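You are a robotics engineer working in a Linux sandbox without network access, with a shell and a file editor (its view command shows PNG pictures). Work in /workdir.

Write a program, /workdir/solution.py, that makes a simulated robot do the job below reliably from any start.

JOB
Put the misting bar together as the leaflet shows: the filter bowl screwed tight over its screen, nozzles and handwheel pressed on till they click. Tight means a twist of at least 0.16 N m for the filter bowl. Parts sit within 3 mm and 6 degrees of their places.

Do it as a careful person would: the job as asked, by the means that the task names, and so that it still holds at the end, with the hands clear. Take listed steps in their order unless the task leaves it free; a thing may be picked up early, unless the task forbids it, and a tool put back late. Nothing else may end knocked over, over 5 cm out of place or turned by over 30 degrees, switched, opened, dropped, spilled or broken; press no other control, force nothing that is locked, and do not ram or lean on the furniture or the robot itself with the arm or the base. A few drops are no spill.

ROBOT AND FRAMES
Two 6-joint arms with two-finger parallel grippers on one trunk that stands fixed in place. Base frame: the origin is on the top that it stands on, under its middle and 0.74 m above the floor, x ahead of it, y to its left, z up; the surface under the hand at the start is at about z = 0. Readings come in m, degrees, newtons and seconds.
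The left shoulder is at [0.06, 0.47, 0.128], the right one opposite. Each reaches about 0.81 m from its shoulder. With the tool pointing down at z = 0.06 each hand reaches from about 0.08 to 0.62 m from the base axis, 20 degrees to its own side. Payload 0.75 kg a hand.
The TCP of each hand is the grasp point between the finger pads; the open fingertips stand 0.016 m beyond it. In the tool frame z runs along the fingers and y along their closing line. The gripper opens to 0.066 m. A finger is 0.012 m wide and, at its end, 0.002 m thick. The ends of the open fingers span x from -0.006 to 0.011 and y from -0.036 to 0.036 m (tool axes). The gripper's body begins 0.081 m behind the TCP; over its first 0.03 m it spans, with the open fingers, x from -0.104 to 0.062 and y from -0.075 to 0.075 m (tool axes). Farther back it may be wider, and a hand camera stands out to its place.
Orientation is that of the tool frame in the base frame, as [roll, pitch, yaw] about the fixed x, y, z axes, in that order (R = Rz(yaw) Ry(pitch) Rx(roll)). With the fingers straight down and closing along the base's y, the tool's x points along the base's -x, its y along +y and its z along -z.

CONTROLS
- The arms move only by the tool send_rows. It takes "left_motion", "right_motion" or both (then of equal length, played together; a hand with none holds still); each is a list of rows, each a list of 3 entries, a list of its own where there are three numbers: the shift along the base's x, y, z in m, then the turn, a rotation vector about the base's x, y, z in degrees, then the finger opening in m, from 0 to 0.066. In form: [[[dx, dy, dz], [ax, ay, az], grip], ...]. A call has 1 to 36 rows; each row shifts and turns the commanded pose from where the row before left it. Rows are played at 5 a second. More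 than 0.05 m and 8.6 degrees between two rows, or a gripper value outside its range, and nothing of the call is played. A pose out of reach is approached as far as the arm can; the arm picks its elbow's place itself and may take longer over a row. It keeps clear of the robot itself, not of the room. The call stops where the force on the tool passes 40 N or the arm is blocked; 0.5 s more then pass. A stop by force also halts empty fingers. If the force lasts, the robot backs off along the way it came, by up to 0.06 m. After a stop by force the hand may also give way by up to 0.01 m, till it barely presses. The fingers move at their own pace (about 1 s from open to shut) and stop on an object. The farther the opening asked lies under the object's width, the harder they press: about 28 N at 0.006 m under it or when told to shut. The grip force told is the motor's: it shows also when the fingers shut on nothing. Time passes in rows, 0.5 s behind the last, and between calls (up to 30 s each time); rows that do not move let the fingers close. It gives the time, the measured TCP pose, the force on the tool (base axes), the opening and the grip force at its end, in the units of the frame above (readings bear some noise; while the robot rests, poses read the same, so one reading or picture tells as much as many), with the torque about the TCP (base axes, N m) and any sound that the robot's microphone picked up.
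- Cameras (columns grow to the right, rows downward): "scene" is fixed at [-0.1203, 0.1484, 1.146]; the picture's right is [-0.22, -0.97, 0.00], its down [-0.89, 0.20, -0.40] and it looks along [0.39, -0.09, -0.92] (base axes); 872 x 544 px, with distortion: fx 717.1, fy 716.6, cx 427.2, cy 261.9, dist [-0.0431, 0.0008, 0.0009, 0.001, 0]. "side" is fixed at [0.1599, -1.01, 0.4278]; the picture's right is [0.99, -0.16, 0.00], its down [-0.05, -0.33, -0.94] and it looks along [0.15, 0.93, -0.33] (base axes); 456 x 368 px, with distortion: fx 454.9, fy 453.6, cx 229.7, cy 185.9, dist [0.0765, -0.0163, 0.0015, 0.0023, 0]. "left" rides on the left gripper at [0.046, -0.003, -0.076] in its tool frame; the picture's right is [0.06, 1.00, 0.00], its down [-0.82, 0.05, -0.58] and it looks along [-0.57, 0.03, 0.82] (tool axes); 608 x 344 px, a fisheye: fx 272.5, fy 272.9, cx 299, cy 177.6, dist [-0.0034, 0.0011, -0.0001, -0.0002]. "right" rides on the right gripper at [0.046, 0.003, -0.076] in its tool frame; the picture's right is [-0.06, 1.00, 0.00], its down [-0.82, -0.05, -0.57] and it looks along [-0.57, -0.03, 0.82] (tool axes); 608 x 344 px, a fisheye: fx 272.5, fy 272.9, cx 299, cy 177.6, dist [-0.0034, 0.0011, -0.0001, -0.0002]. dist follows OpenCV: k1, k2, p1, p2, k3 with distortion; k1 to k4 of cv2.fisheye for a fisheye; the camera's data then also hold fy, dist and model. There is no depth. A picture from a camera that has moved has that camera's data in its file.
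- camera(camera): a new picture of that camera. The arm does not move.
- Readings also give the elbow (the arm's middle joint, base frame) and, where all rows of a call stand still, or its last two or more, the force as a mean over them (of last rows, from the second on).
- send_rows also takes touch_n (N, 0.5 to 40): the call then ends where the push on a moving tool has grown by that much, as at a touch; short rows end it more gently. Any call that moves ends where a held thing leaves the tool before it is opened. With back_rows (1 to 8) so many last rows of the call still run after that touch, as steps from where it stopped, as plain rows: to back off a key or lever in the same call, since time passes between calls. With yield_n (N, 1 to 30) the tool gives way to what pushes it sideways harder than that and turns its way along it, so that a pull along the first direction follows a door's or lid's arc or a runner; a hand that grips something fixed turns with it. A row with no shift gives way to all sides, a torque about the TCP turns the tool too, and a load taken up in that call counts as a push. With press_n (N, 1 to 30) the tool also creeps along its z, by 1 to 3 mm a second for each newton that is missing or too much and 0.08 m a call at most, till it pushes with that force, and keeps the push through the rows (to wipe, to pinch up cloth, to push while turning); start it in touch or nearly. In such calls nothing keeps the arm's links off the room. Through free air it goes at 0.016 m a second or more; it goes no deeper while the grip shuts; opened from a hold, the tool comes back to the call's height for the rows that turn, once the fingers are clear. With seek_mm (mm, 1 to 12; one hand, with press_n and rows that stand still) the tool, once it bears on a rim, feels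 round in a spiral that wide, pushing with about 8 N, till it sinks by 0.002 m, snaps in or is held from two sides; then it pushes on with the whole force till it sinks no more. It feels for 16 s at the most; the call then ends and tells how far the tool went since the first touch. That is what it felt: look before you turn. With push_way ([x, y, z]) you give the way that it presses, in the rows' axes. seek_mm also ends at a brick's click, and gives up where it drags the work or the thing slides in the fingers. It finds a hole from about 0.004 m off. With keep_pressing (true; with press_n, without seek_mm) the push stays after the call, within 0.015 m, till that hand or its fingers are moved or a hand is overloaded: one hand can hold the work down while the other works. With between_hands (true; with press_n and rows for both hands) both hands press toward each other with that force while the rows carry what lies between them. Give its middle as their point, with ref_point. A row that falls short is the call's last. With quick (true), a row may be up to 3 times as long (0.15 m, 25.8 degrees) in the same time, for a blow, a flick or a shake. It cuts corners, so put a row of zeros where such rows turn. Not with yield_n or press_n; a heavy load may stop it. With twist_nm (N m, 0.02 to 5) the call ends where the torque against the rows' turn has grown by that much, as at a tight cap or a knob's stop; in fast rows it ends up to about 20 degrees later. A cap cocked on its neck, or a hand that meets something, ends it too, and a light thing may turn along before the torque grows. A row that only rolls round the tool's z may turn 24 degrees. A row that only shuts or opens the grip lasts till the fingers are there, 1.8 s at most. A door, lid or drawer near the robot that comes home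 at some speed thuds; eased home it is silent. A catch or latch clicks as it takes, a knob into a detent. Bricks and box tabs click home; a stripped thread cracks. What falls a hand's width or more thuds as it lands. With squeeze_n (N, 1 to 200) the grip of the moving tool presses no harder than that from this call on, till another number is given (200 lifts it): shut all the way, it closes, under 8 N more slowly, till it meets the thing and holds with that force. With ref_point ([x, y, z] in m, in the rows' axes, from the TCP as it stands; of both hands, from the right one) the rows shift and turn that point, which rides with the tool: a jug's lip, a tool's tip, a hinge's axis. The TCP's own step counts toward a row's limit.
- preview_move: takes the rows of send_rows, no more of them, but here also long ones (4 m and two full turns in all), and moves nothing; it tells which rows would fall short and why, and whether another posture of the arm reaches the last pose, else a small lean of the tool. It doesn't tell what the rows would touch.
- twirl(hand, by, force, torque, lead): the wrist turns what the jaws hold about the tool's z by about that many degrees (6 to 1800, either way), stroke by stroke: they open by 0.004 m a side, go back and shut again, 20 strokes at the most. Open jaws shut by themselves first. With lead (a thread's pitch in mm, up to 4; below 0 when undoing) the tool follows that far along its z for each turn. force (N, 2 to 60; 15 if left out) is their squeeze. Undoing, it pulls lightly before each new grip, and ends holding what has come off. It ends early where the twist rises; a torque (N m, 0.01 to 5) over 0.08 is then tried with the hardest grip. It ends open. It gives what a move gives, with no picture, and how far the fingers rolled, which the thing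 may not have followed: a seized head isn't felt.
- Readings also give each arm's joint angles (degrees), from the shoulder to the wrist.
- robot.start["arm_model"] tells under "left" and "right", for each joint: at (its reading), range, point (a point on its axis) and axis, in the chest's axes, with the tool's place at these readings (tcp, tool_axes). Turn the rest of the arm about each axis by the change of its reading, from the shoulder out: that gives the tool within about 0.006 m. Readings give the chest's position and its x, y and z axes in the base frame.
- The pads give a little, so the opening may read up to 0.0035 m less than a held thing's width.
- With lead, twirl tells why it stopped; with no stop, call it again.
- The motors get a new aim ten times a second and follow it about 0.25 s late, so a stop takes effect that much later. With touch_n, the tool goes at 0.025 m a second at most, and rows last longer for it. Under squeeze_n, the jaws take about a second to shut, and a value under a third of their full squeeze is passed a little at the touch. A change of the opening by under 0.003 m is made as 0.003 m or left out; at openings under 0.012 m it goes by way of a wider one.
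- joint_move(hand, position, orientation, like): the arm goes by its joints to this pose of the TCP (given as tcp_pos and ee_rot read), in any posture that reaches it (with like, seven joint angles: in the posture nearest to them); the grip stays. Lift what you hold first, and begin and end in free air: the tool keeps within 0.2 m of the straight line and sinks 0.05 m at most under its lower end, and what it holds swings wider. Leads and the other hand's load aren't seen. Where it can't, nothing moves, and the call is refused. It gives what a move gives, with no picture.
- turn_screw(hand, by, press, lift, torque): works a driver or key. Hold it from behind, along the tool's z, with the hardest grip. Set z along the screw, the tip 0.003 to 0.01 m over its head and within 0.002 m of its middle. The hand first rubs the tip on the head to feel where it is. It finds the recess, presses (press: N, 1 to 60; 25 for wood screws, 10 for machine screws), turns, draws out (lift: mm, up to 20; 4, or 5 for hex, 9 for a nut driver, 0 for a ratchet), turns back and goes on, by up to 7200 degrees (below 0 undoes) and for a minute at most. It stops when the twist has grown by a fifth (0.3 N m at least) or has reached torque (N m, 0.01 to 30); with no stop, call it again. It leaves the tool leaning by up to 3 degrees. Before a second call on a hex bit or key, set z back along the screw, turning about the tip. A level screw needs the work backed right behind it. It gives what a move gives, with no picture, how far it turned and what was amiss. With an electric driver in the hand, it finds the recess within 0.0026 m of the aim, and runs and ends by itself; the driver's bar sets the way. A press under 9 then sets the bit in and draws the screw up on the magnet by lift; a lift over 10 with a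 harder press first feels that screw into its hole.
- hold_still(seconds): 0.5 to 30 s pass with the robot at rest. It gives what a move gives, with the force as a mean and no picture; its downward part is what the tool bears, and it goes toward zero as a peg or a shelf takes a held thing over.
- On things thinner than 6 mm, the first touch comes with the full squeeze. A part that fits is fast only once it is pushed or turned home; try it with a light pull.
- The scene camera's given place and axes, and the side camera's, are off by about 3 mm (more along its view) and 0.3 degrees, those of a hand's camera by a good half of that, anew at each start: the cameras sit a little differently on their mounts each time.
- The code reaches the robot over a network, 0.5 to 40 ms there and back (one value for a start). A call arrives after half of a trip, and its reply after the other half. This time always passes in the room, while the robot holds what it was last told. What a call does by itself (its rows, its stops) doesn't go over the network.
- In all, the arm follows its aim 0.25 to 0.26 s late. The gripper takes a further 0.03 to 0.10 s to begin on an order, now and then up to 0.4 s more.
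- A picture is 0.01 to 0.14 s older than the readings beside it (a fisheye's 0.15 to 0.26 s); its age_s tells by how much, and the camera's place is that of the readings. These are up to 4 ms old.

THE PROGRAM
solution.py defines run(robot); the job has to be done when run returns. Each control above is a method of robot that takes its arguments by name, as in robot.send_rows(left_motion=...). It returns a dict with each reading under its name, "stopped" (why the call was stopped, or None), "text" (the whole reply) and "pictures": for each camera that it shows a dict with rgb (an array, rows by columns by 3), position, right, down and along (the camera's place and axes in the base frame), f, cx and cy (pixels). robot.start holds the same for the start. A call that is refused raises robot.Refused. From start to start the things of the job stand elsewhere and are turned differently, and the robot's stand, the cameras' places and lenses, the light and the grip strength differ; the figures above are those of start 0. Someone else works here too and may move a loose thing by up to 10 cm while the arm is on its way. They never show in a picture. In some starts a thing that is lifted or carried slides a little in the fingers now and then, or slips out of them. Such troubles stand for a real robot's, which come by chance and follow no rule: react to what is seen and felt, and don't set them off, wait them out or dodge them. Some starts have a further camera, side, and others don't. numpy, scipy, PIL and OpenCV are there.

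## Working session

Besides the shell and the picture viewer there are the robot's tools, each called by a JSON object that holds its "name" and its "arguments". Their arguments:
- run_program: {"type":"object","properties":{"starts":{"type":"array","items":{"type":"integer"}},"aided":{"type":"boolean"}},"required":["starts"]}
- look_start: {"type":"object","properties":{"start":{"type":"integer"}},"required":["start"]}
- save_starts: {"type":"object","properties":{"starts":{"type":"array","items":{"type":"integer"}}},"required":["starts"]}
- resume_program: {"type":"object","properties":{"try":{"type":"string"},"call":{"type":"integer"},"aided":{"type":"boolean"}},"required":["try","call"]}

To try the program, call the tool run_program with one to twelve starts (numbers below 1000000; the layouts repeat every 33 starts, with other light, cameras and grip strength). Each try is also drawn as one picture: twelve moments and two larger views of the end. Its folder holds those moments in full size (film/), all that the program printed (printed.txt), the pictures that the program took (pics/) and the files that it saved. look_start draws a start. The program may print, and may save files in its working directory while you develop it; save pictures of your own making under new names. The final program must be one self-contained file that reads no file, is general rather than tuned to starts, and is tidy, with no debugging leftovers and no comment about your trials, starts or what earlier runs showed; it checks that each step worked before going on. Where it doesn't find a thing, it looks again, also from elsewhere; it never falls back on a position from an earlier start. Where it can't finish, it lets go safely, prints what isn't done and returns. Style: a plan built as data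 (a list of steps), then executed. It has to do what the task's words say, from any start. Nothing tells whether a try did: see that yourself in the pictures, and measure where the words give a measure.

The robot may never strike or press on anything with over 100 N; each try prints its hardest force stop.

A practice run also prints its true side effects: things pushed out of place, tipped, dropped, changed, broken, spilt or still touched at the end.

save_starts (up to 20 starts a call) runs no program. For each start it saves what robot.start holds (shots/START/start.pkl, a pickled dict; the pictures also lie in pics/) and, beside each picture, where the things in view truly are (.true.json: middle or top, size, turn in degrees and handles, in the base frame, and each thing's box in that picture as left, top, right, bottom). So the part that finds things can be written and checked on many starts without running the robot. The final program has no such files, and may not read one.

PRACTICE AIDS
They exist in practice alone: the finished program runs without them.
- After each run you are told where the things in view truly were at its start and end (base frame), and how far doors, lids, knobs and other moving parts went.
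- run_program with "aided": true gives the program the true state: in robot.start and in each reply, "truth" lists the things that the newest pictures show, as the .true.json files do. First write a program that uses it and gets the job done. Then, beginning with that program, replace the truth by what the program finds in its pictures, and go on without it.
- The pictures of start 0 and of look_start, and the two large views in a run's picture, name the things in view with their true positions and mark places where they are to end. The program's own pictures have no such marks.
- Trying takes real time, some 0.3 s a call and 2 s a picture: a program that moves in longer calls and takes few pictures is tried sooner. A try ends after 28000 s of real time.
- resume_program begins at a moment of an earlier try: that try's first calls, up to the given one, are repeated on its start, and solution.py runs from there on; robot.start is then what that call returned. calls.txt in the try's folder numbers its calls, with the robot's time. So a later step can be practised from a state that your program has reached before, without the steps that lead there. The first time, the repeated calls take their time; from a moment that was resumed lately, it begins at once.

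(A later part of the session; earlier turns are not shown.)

```bash
cd /workdir/runs/020_start19 && awk '$1>=60 && $1<=135' out.txt | grep -v "push " | cut -c1-170 | head -30; echo ...; awk '$1>=505 && $1<=531' out.txt | cut -c1-170|tail -12; echo ...; awk '$1>=630 && $1<=740' out.txt | cut -c1-190 | grep -v "push [0-9.]* h"; awk '$1>=645 && $1<=662' out.txt | grep push | cut -c1-120;  tail -1 out.txt
```

```text
  61     pipe right 0.8 386 [-0.03  0.1  -0.15 -0.71  0.11  0.42] #10
  66     pipe right 0.83 222 [-0.04 -0.07  0.05 -0.39 -0.25 -0.41] #11
  66   offsets right [-0.11 -0.04 -0.24  0.96  0.62  0.19] 5
  66 STEP find the parts 0 (real 64 s)
  70     pipe scene 0.85 269 [-0.01 -0.   -0.03 -0.05  0.13 -0.11] #12
  70   stock scene #13
  70       dwheel [366.8 491.9  13.5] tilt 0 head 74 sc 0.91
  70       screen [416.1 271.3  37. ] tilt 0 head 95 sc 0.73
  70       r bowl [416.4 366.1  39.5] tilt 0 head -159 sc 0.75
  70       riser [ 432.5 -392.4   53. ] tilt 0 head -118 sc 0.88
  70       riser [ 432.6 -340.5   53. ] tilt 0 head -88 sc 0.85
  70       riser [ 432.8 -288.6   53. ] tilt 0 head -96 sc 0.84
  70       riser [ 432.7 -236.6   53. ] tilt 0 head -60 sc 0.78
  70       nozzle [ 553.3 -352.1    9.9] tilt 90 head -77 sc 0.83
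  70       nozzle [ 517.3 -343.4    9.9] tilt 90 head -38 sc 0.83
  70       nozzle [431.9 -74.5   9.9] tilt 89 head 90 sc 0.80
  70       nozzle [ 494.  -234.    11.3] tilt 82 head 164 sc 0.77
  70 STEP press the handwheel on 0 (real 74 s)
  81   stock left #14
  81       dwheel [368.1 496.2  13.8] tilt 180 head 38 sc 0.84
  81   grasp dwheel [368.1 496.2  13.8] tilt 180 head 38 sc 0.84 left 3.3 slant 180 39.0
  89     pre dwheel [368.9 496.2  13.5] tilt 179 head 10 sc 0.84 0.79 [ 0.8  -0.   -0.37] #15
  94     at grasp miss [0.41 0.86 0.31] F [ 0.6  -0.34  0.9 ] open 38.9 0.2
  95     shut miss [-0.13  1.54 -0.77] F [0.76 0.25 1.84] open 20.7 23.9
  97   seating left inf
 110     held [(0.78, 88, [0.2, -0.5, 0.0, -0.2, -0.1, -2.4]), (0.78, 87, [0.4, -0.5, 0.0, -0.1, -0.0, -2.5])] #16
 115     pre dwheel [318.9  -8.1 322.6] tilt 70 head -91 sc 1.00 0.58 [-0.91  2.64 -0.65] #17
 121     at grasp miss [ 0.25 -0.85  0.23] F [-1.36 -1.88 -0.72] open 66.0 0.1
 123     shut miss [0.1  0.15 0.58] F [-1.65 -2.51 -0.28] open 38.4 23.9
...
 512     pre riser [ 434.2 -338.9   53.3] tilt 0 head -149 sc 0.88 0.77 [-0.63  0.15  0.24] #49
 518     at grasp miss [ 0.06 -0.06  0.15] F [0.51 0.04 0.45] open 29.9 0.1
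 519     shut miss [ 0.43  0.16 -0.35] F [ 0.38 -0.15  1.57] open 10.7 23.1
 521   seating right 0.32
 530     held [(0.47, 58, [0.4, 5.4, 0.0, 7.5, -0.8, 0.2]), (0.48, 56, [-0.1, 2.5, 0.0, 8.0, -0.5, -3.8])] #50
 530     pipe right 0.4 125 [-0.06 -0.03 -0.15  0.14  0.37  0.22] #51
 530     pipe right 0.41 125 [-0.07 -0.03 -0.17  0.14  0.39  0.19] #52
 530 TROUBLE the pipe is not where it was
 530 STEP push riser 2 into its socket 1 (real 549 s)
...
 633     pipe right 0.64 495 [ 0.13 -0.   -0.08  0.04 -0.03 -0.  ] #67
 633     seat riser 3 0.84 [ 1.05  0.04  0.   -0.01  0.36  3.87] #68
 638     pipe right 0.69 328 [ 0.1  -0.06 -0.16  0.1   0.27 -0.56] #69
 638     seat riser 3 0.82 [ 0.48 -1.27 -0.    0.08  0.76 -1.61] #70
 638 STEP push riser 4 into its socket 0 (real 684 s)
 641   stock right #71
 641       riser [ 433.1 -234.9   53.1] tilt 0 head -106 sc 0.85
 641       nozzle [ 496.8 -231.8   10. ] tilt 81 head 167 sc 0.83
 641       nozzle [ 518.9 -341.8    9.9] tilt 90 head -41 sc 0.80
 641   grasp riser [ 433.1 -234.9   53.1] tilt 0 head -106 sc 0.85 right 0.38 slant 0 29.6
 648     pre riser [ 433.1 -234.9   53.2] tilt 0 head -148 sc 0.85 0.68 [-0.09  0.02  0.16] #72
 655     at grasp miss [ 0.18  0.71 -0.23] F [0.35 0.22 0.65] open 29.9 0.0
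 657     shut miss [-1.86 -0.75 -3.14] F [-0.93 -0.88  0.56] open 10.5 24.0
 658   seating right 0.34
 664     held [(0.38, 65, [-0.3, 7.5, -0.0, 7.3, -0.1, -1.9]), (0.42, 61, [0.1, 3.6, -0.1, 7.9, -0.3, -5.9])] #73
 664     pipe right 0.67 240 [ 0.14 -0.1   0.16 -0.3   0.82 -0.78] #74
 666     held [(0.59, 47, [0.0, -6.9, -0.0, -9.1, -0.0, -0.2]), (0.43, 90, [1.2, 12.5, -0.0, 8.6, -0.3, 3.5])] #75
 666     pipe right 0.65 204 [0.08 0.01 0.08 0.45 0.22 0.22] #76
 668     held [(0.48, 40, [-0.1, -4.8, -0.0, -5.3, 0.1, -1.3]), (0.45, 84, [-0.0, 18.4, -0.7, 9.2, 1.1, -4.4])] #77
 668     pipe right 0.72 267 [ 0.12 -0.01 -0.01 -0.11  0.29 -0.05] #78
 669     held [(0.44, 46, [0.5, 2.0, -0.0, 0.5, -0.1, -0.9]), (0.61, 76, [0.3, 12.7, -0.4, 8.1, 0.2, -3.0])] #79
 669     pipe right 0.67 173 [ 0.1  -0.07 -0.09  0.04  0.51 -0.48] #80
 673     lined up miss [-0.27  0.52  0.1 ] F [-0.17  0.29  0.86] open 10.5 24.0
 680     held [(0.34, 85, [0.8, 2.1, -0.7, 0.6, -0.2, -2.5]), (0.39, 88, [-1.0, 8.5, 0.4, 9.7, 0.8, 1.2])] #81
 680     pipe right 0.75 126 [-0.01  0.04 -0.03 -0.14  0.17  0.59] #82
 681     lined up miss [-0.16  0.33  1.56] F [-1.12 -1.69  6.84] open 10.7 24.1
 685     held [(0.37, 86, [-0.3, 1.2, 0.2, 0.1, 0.2, 0.7]), (0.35, 88, [-0.3, 1.4, 0.1, -0.0, 0.3, 1.0])] #83
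 685     pipe right 0.79 116 [ 0.01  0.06  0.1  -0.05 -0.21  0.57] #84
 687     lined up miss [-0.2   0.66  0.78] F [-0.96 -1.65  7.34] open 10.7 24.0
 691 TROUBLE riser 4 does not go onto its seat
 691 STEP push riser 4 into its socket 1 (real 752 s)
 697     pipe scene 0.74 375 [ 0.07  0.07  0.07  0.69 -0.53  0.31] #85
 697   stock scene #86
 697       nozzle [ 553.5 -351.     9.9] tilt 90 head -76 sc 0.83
 697       nozzle [ 517.5 -342.4    9.9] tilt 90 head -39 sc 0.83
 697       nozzle [432.1 -73.5   9.9] tilt 89 head 89 sc 0.80
 697       nozzle [ 494.6 -234.1    9.5] tilt 81 head 169 sc 0.76
 697   seating right 1.91
 697   set down riser [140.  -60.    7.7] tilt 93 head -80 sc 1.00
 711 TROUBLE stopped in row 12 (right hand): the force on the tool passed its limit at 48 N (the readings are from after the stop); the commanded pose is now the measured one
 711 STEP push riser 4 into its socket 2 (real 779 s)
 724     pipe scene 0.74 375 [ 0.06  0.06  0.03  0.37 -0.24  0.19] #87
 724   stock scene #88
 724       nozzle [ 553.4 -351.     9.9] tilt 90 head -78 sc 0.85
 724       nozzle [ 517.4 -342.3    9.9] tilt 90 head -39 sc 0.84
 724       nozzle [432.1 -73.5   9.9] tilt 89 head 89 sc 0.79
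 724       nozzle [ 494.5 -234.1    9.3] tilt 80 head 170 sc 0.77
 724   seating right 2.04
 724   set down riser [140.  -60.    7.7] tilt 93 head -80 sc 1.00
 738 TROUBLE stopped in row 12 (right hand): the force on the tool passed its limit at 67 N (the readings are from after the stop); the commanded pose is now the measured one
 738 STEP push riser 4 into its socket 3 (real 811 s)
 936 END real 1049 s
```

```bash
cd /workdir/dev && grep -E "held" ../runs/020_start19/out.txt | sed -n 5,10p | cut -c1-170; python3 show.py 020_start19 50,73,75,77,79,81,83,41 190
```

```text
 288     held [(0.49, 134, [-0.2, -1.3, -0.0, -1.1, 0.1, -0.6]), (0.49, 135, [-0.2, -1.2, 0.0, -1.0, 0.2, -0.7])] #35
 471     held [(0.48, 55, [-1.0, 0.5, 0.0, -0.2, 0.5, -0.2]), (0.44, 43, [0.5, 2.1, -0.0, 4.1, -0.6, 8.7])] #44
 530     held [(0.47, 58, [0.4, 5.4, 0.0, 7.5, -0.8, 0.2]), (0.48, 56, [-0.1, 2.5, 0.0, 8.0, -0.5, -3.8])] #50
 549     held [(0.53, 55, [-1.1, -4.6, 0.4, -6.3, 1.0, -0.4]), (0.45, 52, [-1.2, -7.4, 0.6, -5.6, 1.1, -4.0])] #55
 551     held [(0.41, 48, [0.2, -3.5, -0.0, -4.6, -0.2, -0.9]), (0.45, 82, [-0.8, 10.8, 0.2, 5.2, 1.5, 7.5])] #57
 608     held [(0.43, 48, [-1.0, -2.3, -0.0, -3.2, 0.4, -1.0]), (0.5, 83, [-0.8, 17.2, -0.0, 7.5, 0.6, 2.6])] #65
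```

View /workdir/dev/a.png

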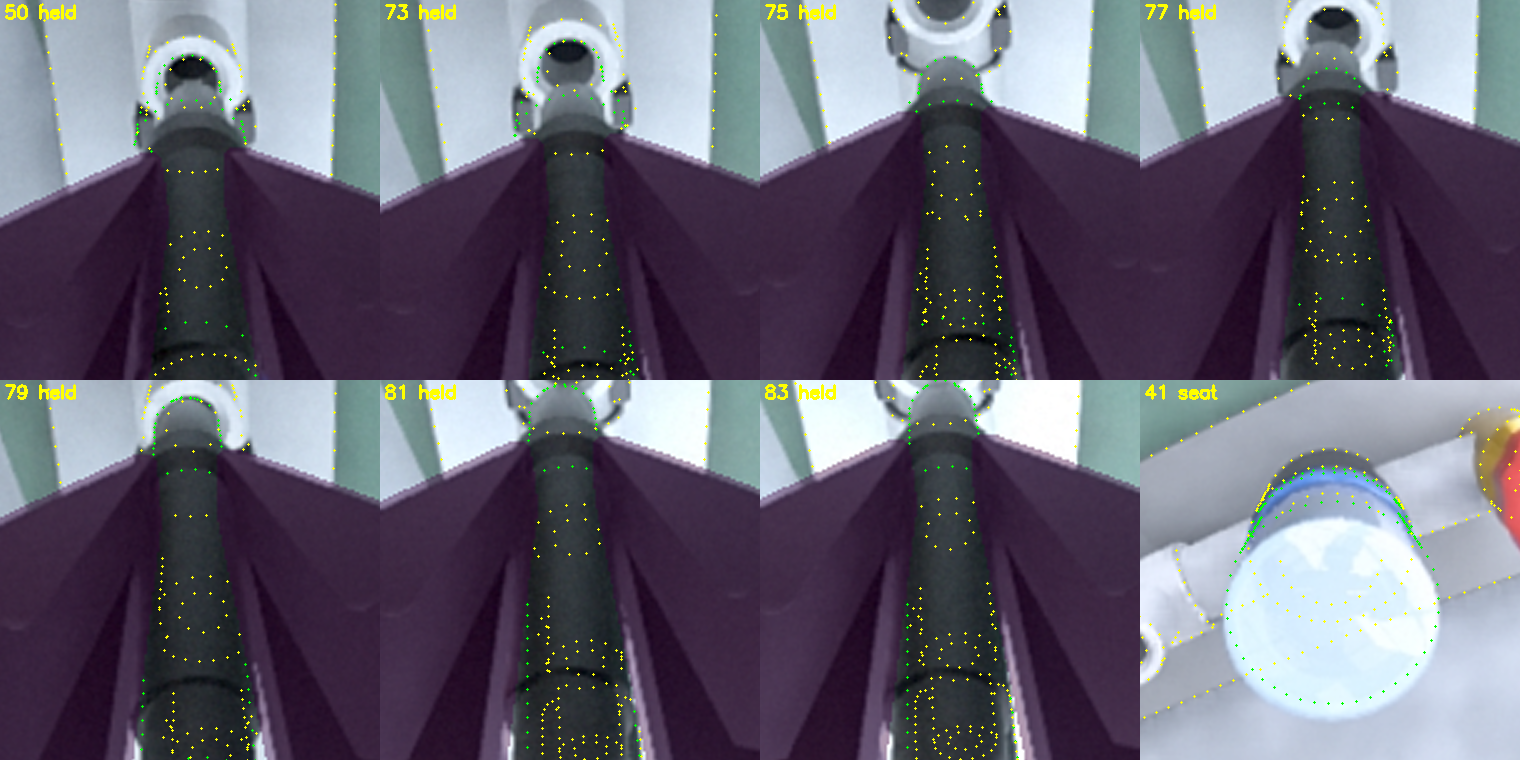

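```bash
cd /workdir/dev && wc -l *.py && cat mk.sh
```

```text
    32 aid.py
    35 base.py
   159 bench.py
   220 core.py
    11 dbg.py
    27 e1.py
    24 e2.py
    15 e3.py
    16 e4.py
    56 e5.py
    55 e6.py
    27 fing0.py
    29 fing1.py
    15 fr.py
    50 geo0.py
   118 grasp.py
   436 job.py
    84 kin.py
    49 kin0.py
    98 kinds.py
    23 log.py
   233 look.py
    31 m0.py
    14 off.py
    25 parts1.py
    59 pipe1.py
    20 pipe2.py
    22 q.py
   219 rig.py
   216 see.py
    22 sh.py
    46 shapes.py
    26 show.py
    10 t3.py
     9 t_leaf.py
    11 t_like.py
    14 t_plan.py
    23 t_plan2.py
    28 t_see.py
    61 tools.py
   161 track.py
    97 world.py
     5 wrap.py
  2931 total
#!/bin/bash
# usage: mk.sh mod1 mod2 ... -> solution.py
cd /workdir/dev
python3 - "$@" <<'PY'
import sys,re
out=[]
for m in sys.argv[1:]:
    s=open(m+'.py').read()
    s=re.sub(r'^from \w+ import \*\n','',s,flags=re.M)
    out.append(s.strip('\n')+'\n')
open('/workdir/solution.py','w').write('\n\n'.join(out))
PY
python3 -m py_compile /workdir/solution.py
```

```bash
cd /workdir/dev && cat core.py track.py shapes.py
```

```text
from collections import namedtuple

import cv2
import numpy as np
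from scipy.linalg import block_diag
from scipy.sparse.csgraph import dijkstra
from scipy.spatial import ConvexHull
from scipy.spatial.transform import Rotation

MM = 0.001
UP = np.array([0.0, 0.0, 1.0])


def unit(v):
    v = np.asarray(v, float)
    return v / np.maximum(np.linalg.norm(v, axis=-1, keepdims=True), 1e-12)


def turn(w):
    return Rotation.from_rotvec(w).as_matrix()


def rotvec(R):
    return Rotation.from_matrix(R).as_rotvec()


def pose(R=np.eye(3), p=(0, 0, 0)):
    T = np.eye(4)
    T[:3, :3], T[:3, 3] = R, p
    return T


def inv(T):
    return pose(T[:3, :3].T, -T[:3, :3].T @ T[:3, 3])


def apply(T, X):
    return np.asarray(X, float) @ T[:3, :3].T + T[:3, 3]


def nudge(v):
    """The pose that turns by v[:3] and shifts by v[3:]."""
    return pose(turn(v[:3]), v[3:])


def gap(A, B):
    """The six numbers v with A @ nudge(v) = B."""
    D = inv(A) @ B
    return np.r_[rotvec(D[:3, :3]), D[:3, 3]]


class View:
    """A picture with its lens; points are given in the camera's frame."""

    def __init__(self, pic):
        self.rgb = np.ascontiguousarray(pic["rgb"])
        self.h, self.w = self.rgb.shape[:2]
        self.f = np.array([pic["f"], pic.get("fy", pic["f"])])
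        self.c = np.array([pic["cx"], pic["cy"]])
        self.dist = np.r_[pic.get("dist", ()), np.zeros(5)]
        self.fisheye = pic.get("model") == "fisheye"
        axes = np.stack([pic["right"], pic["down"], pic["along"]], 1)
        self.given = pose(Rotation.from_matrix(axes).as_matrix(), pic["position"])
        self.img = self.rgb.astype(np.float32)

    def project(self, X):
        d = self.dist
        x, y, z = X[..., 0], X[..., 1], X[..., 2]
        if self.fisheye:
            r = np.hypot(x, y) + 1e-12
            t = np.arctan2(r, z)
            q = t * t
            s = t * (1 + q * (d[0] + q * (d[1] + q * (d[2] + q * d[3])))) / r
            u, v = x * s, y * s
        else:
            z = np.maximum(z, 1e-3)
            x, y = x / z, y / z
            q = np.minimum(x * x + y * y, 2.0)
            s = 1 + q * (d[0] + q * (d[1] + q * d[4]))
            u = x * s + 2 * d[2] * x * y + d[3] * (q + 2 * x * x)
            v = y * s + d[2] * (q + 2 * y * y) + 2 * d[3] * x * y
        return np.stack([u, v], -1) * self.f + self.c

    def rays(self, uv):
        want = np.asarray(uv, float)
        aim = (want - self.c) / self.f
        for _ in range(4):
            if self.fisheye:
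                t = np.linalg.norm(aim, axis=-1, keepdims=True) + 1e-12
                D = np.concatenate([aim * np.sin(t) / t, np.cos(t)], -1)
            else:
                D = unit(np.concatenate([aim, np.ones_like(aim[..., :1])], -1))
            aim = aim + (want - self.project(D)) / self.f
        return D


def sample(img, uv):
    """Bilinear look-up of an image at pixel places of any shape."""
    flat = uv.reshape(-1, 2).astype(np.float32)
    n = len(flat)
    grid = np.zeros((n // 1024 + 1, 1024, 2), np.float32)
    grid.reshape(-1, 2)[:n] = flat
    out = cv2.remap(img, grid, None, cv2.INTER_LINEAR, borderMode=cv2.BORDER_CONSTANT)
    return out.reshape((-1,) + img.shape[2:])[:n].reshape(uv.shape[:-1] + img.shape[2:])


class Lathe:
    """A solid of revolution about its frame's z. The profile, (radius, height, colour of the next stretch) in mm,
    runs up the outside from the foot."""

    def __init__(self, profile, frame=np.eye(4), creases=None):
        self.r = np.array([p[0] for p in profile]) * MM
        self.z = np.array([p[1] for p in profile]) * MM
        self.colour = np.array([p[2] for p in profile[:-1]])
        self.frame = frame
        along = unit(np.stack([np.diff(self.r), np.diff(self.z)], 1))
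        self.normal = np.stack([along[:, 1], -along[:, 0]], 1)
        self.creases = [i for i in range(len(self.r)) if self.r[i] > 0] if creases is None else creases

    def hit(self, eye, D):
        """Distance, colour and normal where rays from the eye first meet the solid."""
        R = self.frame[:3, :3]
        e, d = (eye - self.frame[:3, 3]) @ R, D @ R
        dist, colour, normal = np.full(len(D), np.inf), np.zeros(len(D), int), np.zeros((len(D), 3))
        mid = np.array([0, 0, (self.z.min() + self.z.max()) / 2]) - e
        near = np.flatnonzero(mid @ mid - (d @ mid) ** 2 < self.r.max() ** 2 + np.ptp(self.z) ** 2 / 4)
        if not len(near):
            return dist, colour, normal
        d = d[near]
        dz = np.diff(self.z)
        dz = np.where(np.abs(dz) < 1e-5, 1e-5, dz)
        k = np.diff(self.r) / dz
        m = self.r[:-1] + k * (e[2] - self.z[:-1])
        a = (d[:, :2] ** 2).sum(1)[:, None] - (k * d[:, 2:]) ** 2
        b = (d[:, :2] @ e[:2])[:, None] - m * k * d[:, 2:]
        root = b * b - a * (e[:2] @ e[:2] - m * m)
        a = np.where(np.abs(a) < 1e-14, 1e-14, a)
        t = (-b[..., None] + np.sqrt(np.maximum(root, 0))[..., None] * [-1, 1]) / a[..., None]
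        part = (e[2] + t * d[:, 2, None, None] - self.z[:-1, None]) / dz[:, None]
        t = np.where((root[..., None] > 0) & (part >= 0) & (part <= 1) & (t > 0), t, np.inf).min(2)
        seg = t.argmin(1)
        dist[near], colour[near] = t.min(1), self.colour[seg]
        radial = unit(e[:2] + d[:, :2] * np.minimum(dist[near], 9)[:, None])
        normal[near] = np.c_[radial * self.normal[seg, :1], self.normal[seg, 1]] @ R.T
        return dist, colour, normal

    def edges(self, eye, step):
        """Points and tangents along the creases and the outline seen from the eye."""
        e = apply(inv(self.frame), eye)
        base, far = np.arctan2(e[1], e[0]), np.hypot(e[0], e[1]) + 1e-9
        P, T = [], []
        for i in self.creases:
            n = max(8, int(2 * np.pi * round(self.r[i], 3) / step))
            a = base + (np.arange(n) + 0.5) * 2 * np.pi / n
            P.append(np.stack([self.r[i] * np.cos(a), self.r[i] * np.sin(a), np.full(n, self.z[i])], 1))
            T.append(np.stack([-np.sin(a), np.cos(a), np.zeros(n)], 1))
        for i, (nr, nz) in enumerate(self.normal):
            cos = (self.r[i] - nz / nr * (e[2] - self.z[i])) / far if nr > 0.2 else 2
            if abs(cos) < 1:
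                n = max(1, int(np.hypot(self.r[i + 1] - self.r[i], self.z[i + 1] - self.z[i]) / step))
                for a in base + np.arccos(cos) * np.array([-1, 1]):
                    ends = np.stack([self.r[i:i + 2] * np.cos(a), self.r[i:i + 2] * np.sin(a), self.z[i:i + 2]], 1)
                    P.append(ends[0] + (np.arange(n)[:, None] + 0.5) / n * (ends[1] - ends[0]))
                    T.append(np.tile(unit(ends[1] - ends[0]), (n, 1)))
        if not P:
            return np.zeros((0, 3)), np.zeros((0, 3))
        return apply(self.frame, np.vstack(P)), np.vstack(T) @ self.frame[:3, :3].T


class Hull:
    """A convex solid round some corners (mm); lines names the pairs of corners that count as edges."""

    def __init__(self, corners, colour, lines=(), frame=np.eye(4)):
        self.corners, self.colour, self.lines = apply(frame, np.array(corners) * MM), colour, lines
        self.planes = ConvexHull(self.corners).equations

    def hit(self, eye, D):
        rate = D @ self.planes[:, :3].T
        t = -(self.planes[:, :3] @ eye + self.planes[:, 3]) / np.where(np.abs(rate) < 1e-12, 1e-12, rate)
        entries = np.where(rate < -1e-12, t, -np.inf)
        enter, leave = entries.max(1), np.where(rate < -1e-12, np.inf, t).min(1)
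        dist = np.where((enter < leave) & (enter > 0), enter, np.inf)
        return dist, np.full(len(D), self.colour), self.planes[entries.argmax(1), :3]

    def edges(self, eye, step):
        P, T = [np.zeros((0, 3))], [np.zeros((0, 3))]
        for a, b in (self.corners[list(line)] for line in self.lines):
            n = max(1, int(np.linalg.norm(b - a) / step / 1.5))
            P.append(a + (np.arange(n)[:, None] + 0.5) / n * (b - a))
            T.append(np.tile(unit(b - a), (n, 1)))
        return np.vstack(P), np.vstack(T)


def block(lo, hi, colour, rim=False, frame=np.eye(4)):
    """A box between two corners (mm); with rim, the rim of its top counts as edges."""
    ring = [(lo[0], lo[1]), (hi[0], lo[1]), (hi[0], hi[1]), (lo[0], hi[1])]
    lines = [(0, 1), (1, 2), (2, 3), (3, 0)] if rim else []
    return Hull([(x, y, z) for z in (hi[2], lo[2]) for x, y in ring], colour, lines, frame)


class Moved:
    """A solid as it is met by rays in another frame, in which its own lies at T."""

    def __init__(self, solid, T):
        self.solid, self.T = solid, T

    def hit(self, eye, D):
        dist, colour, normal = self.solid.hit(apply(inv(self.T), eye), D @ self.T[:3, :3])
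        return dist, colour, normal @ self.T[:3, :3].T


def cast(solids, eye, D):
    """Distance, colour, normal and solid's number at the first hit of each ray."""
    dist, colour = np.full(len(D), np.inf), np.zeros(len(D), int)
    normal, which = np.zeros((len(D), 3)), np.full(len(D), -1)
    for i, solid in enumerate(solids):
        t, c, n = solid.hit(eye, D)
        k = t < dist
        dist[k], colour[k], normal[k], which[k] = t[k], c[k], n[k], i
    return dist, colour, normal, which
from core import *

NONE, WHITE, BLACK, BRASS, GREY, RED, ORANGE, BLUE, CLEAR, WOOD, HOLE, MESH = range(12)
PALETTE = np.array([[150, 146, 140], [235, 235, 235], [62, 62, 62], [230, 185, 50], [170, 170, 170], [230, 55, 50],
                    [240, 130, 50], [65, 125, 230], [160, 170, 185], [175, 143, 112], [120, 120, 120],
                    [150, 140, 130]], float)
VIVID = (BRASS, RED, ORANGE, BLUE)


def features(rgb):
    """Log brightness, red over green and green over blue."""
    total = (rgb[..., 0] + rgb[..., 1] + rgb[..., 2]) / 3 + 10
    return np.stack([np.log(total), (rgb[..., 0] - rgb[..., 1]) / total, (rgb[..., 1] - rgb[..., 2]) / total], -1)


def prepare(view, grey=(1, 1, 1)):
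    view.img = view.img / np.float32(grey)
    view.feat = features(cv2.GaussianBlur(view.img, (0, 0), 0.6))
    view.free = np.zeros((view.h, view.w), np.float32)
    view.free[3:-3, 3:-3] = 1
    if view.fisheye:
        v, u = np.mgrid[:view.h, :view.w]
        view.free[np.hypot(u - view.c[0], v - view.c[1]) > 0.485 * view.w] = 0
    view.slopes = {}
    view.level, view.white = np.percentile(view.feat[..., 0], (60, 98))
    return view


def slopes(view, blur):
    if blur not in view.slopes:
        soft = cv2.GaussianBlur(view.feat, (0, 0), blur) * (blur * 2.5 / 8)
        view.slopes[blur] = [cv2.Sobel(soft, -1, *d) * view.free[..., None] for d in ((1, 0), (0, 1))]
    return view.slopes[blur]


class Outline:
    """The visible edges of some solids at the pose T (in the camera's frame), with the change of colour across each."""

    def __init__(self, view, solids, T, up=UP, others=(), pitch=4.0, step=None):
        R, eye = T[:3, :3], inv(T)[:3, 3]
        step = step or max(1.2 * MM, pitch * np.linalg.norm(eye) / view.f[0])
        P, D = map(np.vstack, zip(*[s.edges(eye, step) for s in solids]))
        index = np.flatnonzero(sample(view.free, view.project(apply(T, P))) > 0.9)
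        P, D = P[index], D[index]
        scene = list(solids) + list(others)
        seen = cast(scene, eye, unit(P - eye))[0] > np.linalg.norm(P - eye, axis=1) - MM
        P, D, index = P[seen], D[seen], index[seen]
        uv = view.project(apply(T, P))
        normal = unit(view.project(apply(T, P + D * 1e-4)) - uv)[:, ::-1] * [1, -1]
        sides = np.concatenate([uv - normal, uv + normal])
        _, colour, facing, _ = cast(scene, eye, view.rays(sides) @ R)
        shade = np.where(colour == NONE, 1, 0.68 + 0.32 * np.maximum(facing @ up, 0))
        before, after = np.split(features(PALETTE[colour] * shade[:, None]), 2)
        colours = colour.reshape(2, -1)
        change = after - before
        vivid = np.isin(colours, VIVID).any(0)
        change[vivid & (colours[0] != colours[1]) & (colours != BLACK).all(0), 0] *= 0.2
        change[vivid & (colours[0] == colours[1])] *= 0.7
        size = np.linalg.norm(change, axis=1)
        keep = size > 0.15
        self.view, self.P, self.normal, self.index = view, P[keep], normal[keep], index[keep]
        self.change, self.size, self.colours = unit(change[keep]), size[keep], colours[:, keep]

    def pixels(self, T):
        """Where the edges lie in the picture, and how that changes with T @ nudge(v)."""
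        X = apply(T, self.P)
        uv = self.view.project(X)
        shift = np.stack([self.view.project(X + a * 1e-5) - uv for a in T[:3, :3].T], -1) / 1e-5
        return uv, np.concatenate([np.cross(self.P[:, None], shift), shift], -1)

    def support(self, uv, blur):
        """Mean agreement with the picture for each of many placings uv of the edges."""
        gx, gy = slopes(self.view, blur)
        a = (self.change * self.normal[:, :1]).astype(np.float32)
        b = (self.change * self.normal[:, 1:]).astype(np.float32)
        step = np.einsum("hnc,nc->hn", sample(gx, uv), a) + np.einsum("hnc,nc->hn", sample(gy, uv), b)
        return np.tanh(step / (0.6 * self.size).astype(np.float32)) @ np.sqrt(self.size) / np.sqrt(self.size).sum()

    def measure(self, uv, reach):
        """How far along its normal each edge truly lies, and how plainly it shows there."""
        s = np.arange(-reach - 2, reach + 2.01, 0.5)
        line = uv[:, None] + s[:, None] * self.normal[:, None]
        side = self.normal[:, None, ::-1] * [1, -1]
        feat = sample(self.view.feat, line - side) + sample(self.view.feat, line + side)
        raw = sample(self.view.img, line - side) + sample(self.view.img, line) + sample(self.view.img, line + side)
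        plain = np.tanh(np.einsum("nsc,nc->ns", feat[:, 6:] - feat[:, :-6], self.change) / self.size[:, None])
        sharp = np.linalg.norm(raw[:, 5:-1] + raw[:, 4:-2] - raw[:, 2:-4] - raw[:, 1:-5], axis=2)
        peak = (sharp[:, 1:-1] >= sharp[:, :-2]) & (sharp[:, 1:-1] > sharp[:, 2:])
        plain = plain[:, 1:-1] * peak * (sample(self.view.free, line[:, 4:-4]) > 0.9)
        best = (plain * np.exp(-0.5 * (s[4:-4] / reach) ** 2)).argmax(1)
        n = np.arange(len(uv))
        a, b, c = (sharp[n, best + k] for k in range(3))
        fine = np.clip(0.25 * (a - c) / np.minimum(a - 2 * b + c, -1e-6), -0.25, 0.25)
        return s[4:-4][best] + fine, np.clip(plain[n, best] * 1.6 - 0.2, 0, 1)


class Fit:
    """A pose fitted to a picture: T, what the picture tells of it (info, pull) and the share of edges that agree."""

    def __init__(self, T, info=np.zeros((6, 6)), pull=np.zeros(6), score=0.0, count=0):
        self.T, self.info, self.pull, self.score, self.count = T, info, pull, score, count


def refine(view, solids, T, prior, cov, reaches=(5, 3, 2, 2), **how):
    stiff = np.linalg.inv(cov)
    for k, reach in enumerate(reaches):
        if k in (0, 2):
            edges = Outline(view, solids, T, **how)
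            if len(edges.P) < 12:
                return Fit(T)
        uv, J = edges.pixels(T)
        off, plain = edges.measure(uv, reach)
        A = np.einsum("ni,nij->nj", edges.normal, J)
        trust = plain * np.minimum(edges.size * 2, 1) * min(1, 80 / len(off)) / 0.5 ** 2
        v = np.zeros(6)
        for width in (reach * 0.6, reach * 0.4, reach * 0.3):
            w = trust / (1 + ((off - A @ v) / width) ** 2) ** 2
            info, pull = A.T @ (A * w[:, None]), A.T @ (w * off)
            v = np.linalg.solve(info + stiff, pull - stiff @ gap(prior, T))
        T = T @ nudge(v)
    agree = plain * np.exp(-0.5 * (off - A @ v) ** 2)
    return Fit(T, info, pull - info @ v, agree @ edges.size / edges.size.sum(), len(off))


def locate(view, solids, prior, cov, tries=3, draws=2500, **how):
    """The best fit of the solids near the prior pose, whose doubt is cov."""
    edges = Outline(view, solids, prior, pitch=6.0, **how)
    if len(edges.P) < 12:
        return Fit(prior)
    uv, J = edges.pixels(prior)
    J = J.reshape(-1, 6) @ np.linalg.cholesky(cov)
    spread = np.sqrt((J ** 2).sum() / len(uv))
    rng = np.random.default_rng(0)
    starts = [np.zeros(6)]
    if spread > 2.5:
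        def rate(Z, blur):
            return edges.support(uv + (Z @ J.T).reshape(len(Z), -1, 2), blur) - 0.003 * (Z ** 2).sum(1)

        blurs = [b for b in (6, 3, 1.5) if b < spread * 0.7]
        Z = rng.standard_normal((draws, 6)) * 1.3
        order, starts = np.argsort(-rate(Z, blurs[0])), []
        moved = J.T @ J / len(uv)
        for z in Z[order[:300]]:
            if len(starts) < tries and all((z - s) @ moved @ (z - s) > (2.5 * blurs[0]) ** 2 for s in starts):
                starts.append(z)
        for blur in np.repeat(blurs, 2):
            wobble = np.linalg.cholesky(np.linalg.inv(moved * 3 / blur ** 2 + np.eye(6) * 2))
            for i, z in enumerate(starts):
                Z = z + rng.standard_normal((150, 6)) @ wobble.T
                starts[i] = Z[np.argsort(-rate(Z, blur))[:6]].mean(0)
    fits = [refine(view, solids, prior @ nudge(np.linalg.cholesky(cov) @ z), prior, cov, **how) for z in starts]
    stiff = np.linalg.inv(cov)
    return max(fits, key=lambda f: f.score - 0.003 * gap(prior, f.T) @ stiff @ gap(prior, f.T))


def doubt_about(centre, angle, shift, axes=np.eye(3)):
    """Covariance of a pose that may be turned (degrees) about a point and shifted (m), along some axes; the point and
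    the axes are given in its own frame."""
    G = block_diag(axes, axes)
    G[3:, :3] = np.cross(np.eye(3), centre) @ axes
    return G @ np.diag(np.r_[np.radians(angle) * np.ones(3), shift * np.ones(3)] ** 2) @ G.T
from track import *


def at(x=0.0, y=0.0, z=0.0):
    return pose(p=np.array([x, y, z]) * MM)


def about_z(angle):
    return pose(turn([0, 0, angle]))


def fingers(opening, frame=np.eye(4)):
    """The two fingers, each a wedge on a knuckle, in the tool's frame."""
    wedge = [(8, -0.1, 16.3), (-1.8, -0.1, 16.3), (8, 2, 16.3), (-1.8, 2, 16.3),
             (18.1, 24.2, -34.7), (18.1, 4.9, -34.7), (-20.1, 4.9, -34.7), (-20.1, 22.2, -34.7)]
    knuckle = [(x, y, z) for x, z in ((17, -35), (26, -42), (27, -49), (23, -57), (21, -79), (-31, -79), (-20, -35))
               for y in (3, 24)]
    return [Hull([(x, side * (y + opening / 2 / MM), z) for x, y, z in corners], BLACK, lines, frame)
            for side in (-1, 1) for corners, lines in ((wedge, [(0, 1), (2, 4), (1, 6)]), (knuckle, []))]


PAD = np.array([3, 0, 11]) * MM
STEM, HEAD, SOCKETS = -124.2, -62.2, (-0.5, 47.5, 95.5, 143.5)


def pipe_solids():
    """The pipe on its plate; x runs from the hose barb to the end cap."""
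    along = pose(turn([0, np.pi / 2, 0]), [0, 0, 29.8 * MM])
    solids = [
        block([-167.7, -44.3, 0], [182.5, 44.3, 8.4], GREY, rim=True),
        Lathe([(0, -181.7, BRASS), (6.8, -181.7, BRASS), (6.8, -151.7, BRASS), (10.6, -151.7, BRASS),
               (10.6, -142.4, WHITE), (12.6, -142.4, WHITE), (12.6, 165.2, WHITE), (16, 165.2, WHITE),
               (16, 179.3, WHITE), (0, 179.3, NONE)], along),
        Lathe([(15.8, 9.9, BRASS), (15.8, 49.8, BRASS), (8.85, 54.2, BRASS), (8.85, 66, BRASS), (3.7, 66, BRASS),
               (3.7, 73.7, BRASS), (2.1, 80, BRASS), (0, 80, NONE)], at(STEM)),
        Lathe([(22.7, 9.8, BLACK), (22.7, 55.5, BLACK), (17.2, 55.5, BLACK), (17.2, 67.3, BLACK), (13.2, 67.3, BLACK),
               (13.2, 54, BLACK), (0, 54, NONE)], at(HEAD), [0, 1, 3, 4])]
    for x in SOCKETS:
        solids.append(Lathe([(11, 29.8, WHITE), (11, 70.4, WHITE), (7.4, 70.4, WHITE), (5.9, 69.4, HOLE),
                             (5.9, 50, HOLE), (0, 50, NONE)], at(x), [1, 3]))
        solids.append(Lathe([(0, x - 16, WHITE), (15.4, x - 16, WHITE), (15.4, x + 16, WHITE), (0, x + 16, NONE)], along))
    return solids + [block([x - 5.1, side * 10.7, 8.4], [x + 5.1, side * 16.5, 35.1], BLACK, rim=True)
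                     for x in (24.3, 120.4) for side in (-1, 1)]


PIPE = pipe_solids()
```

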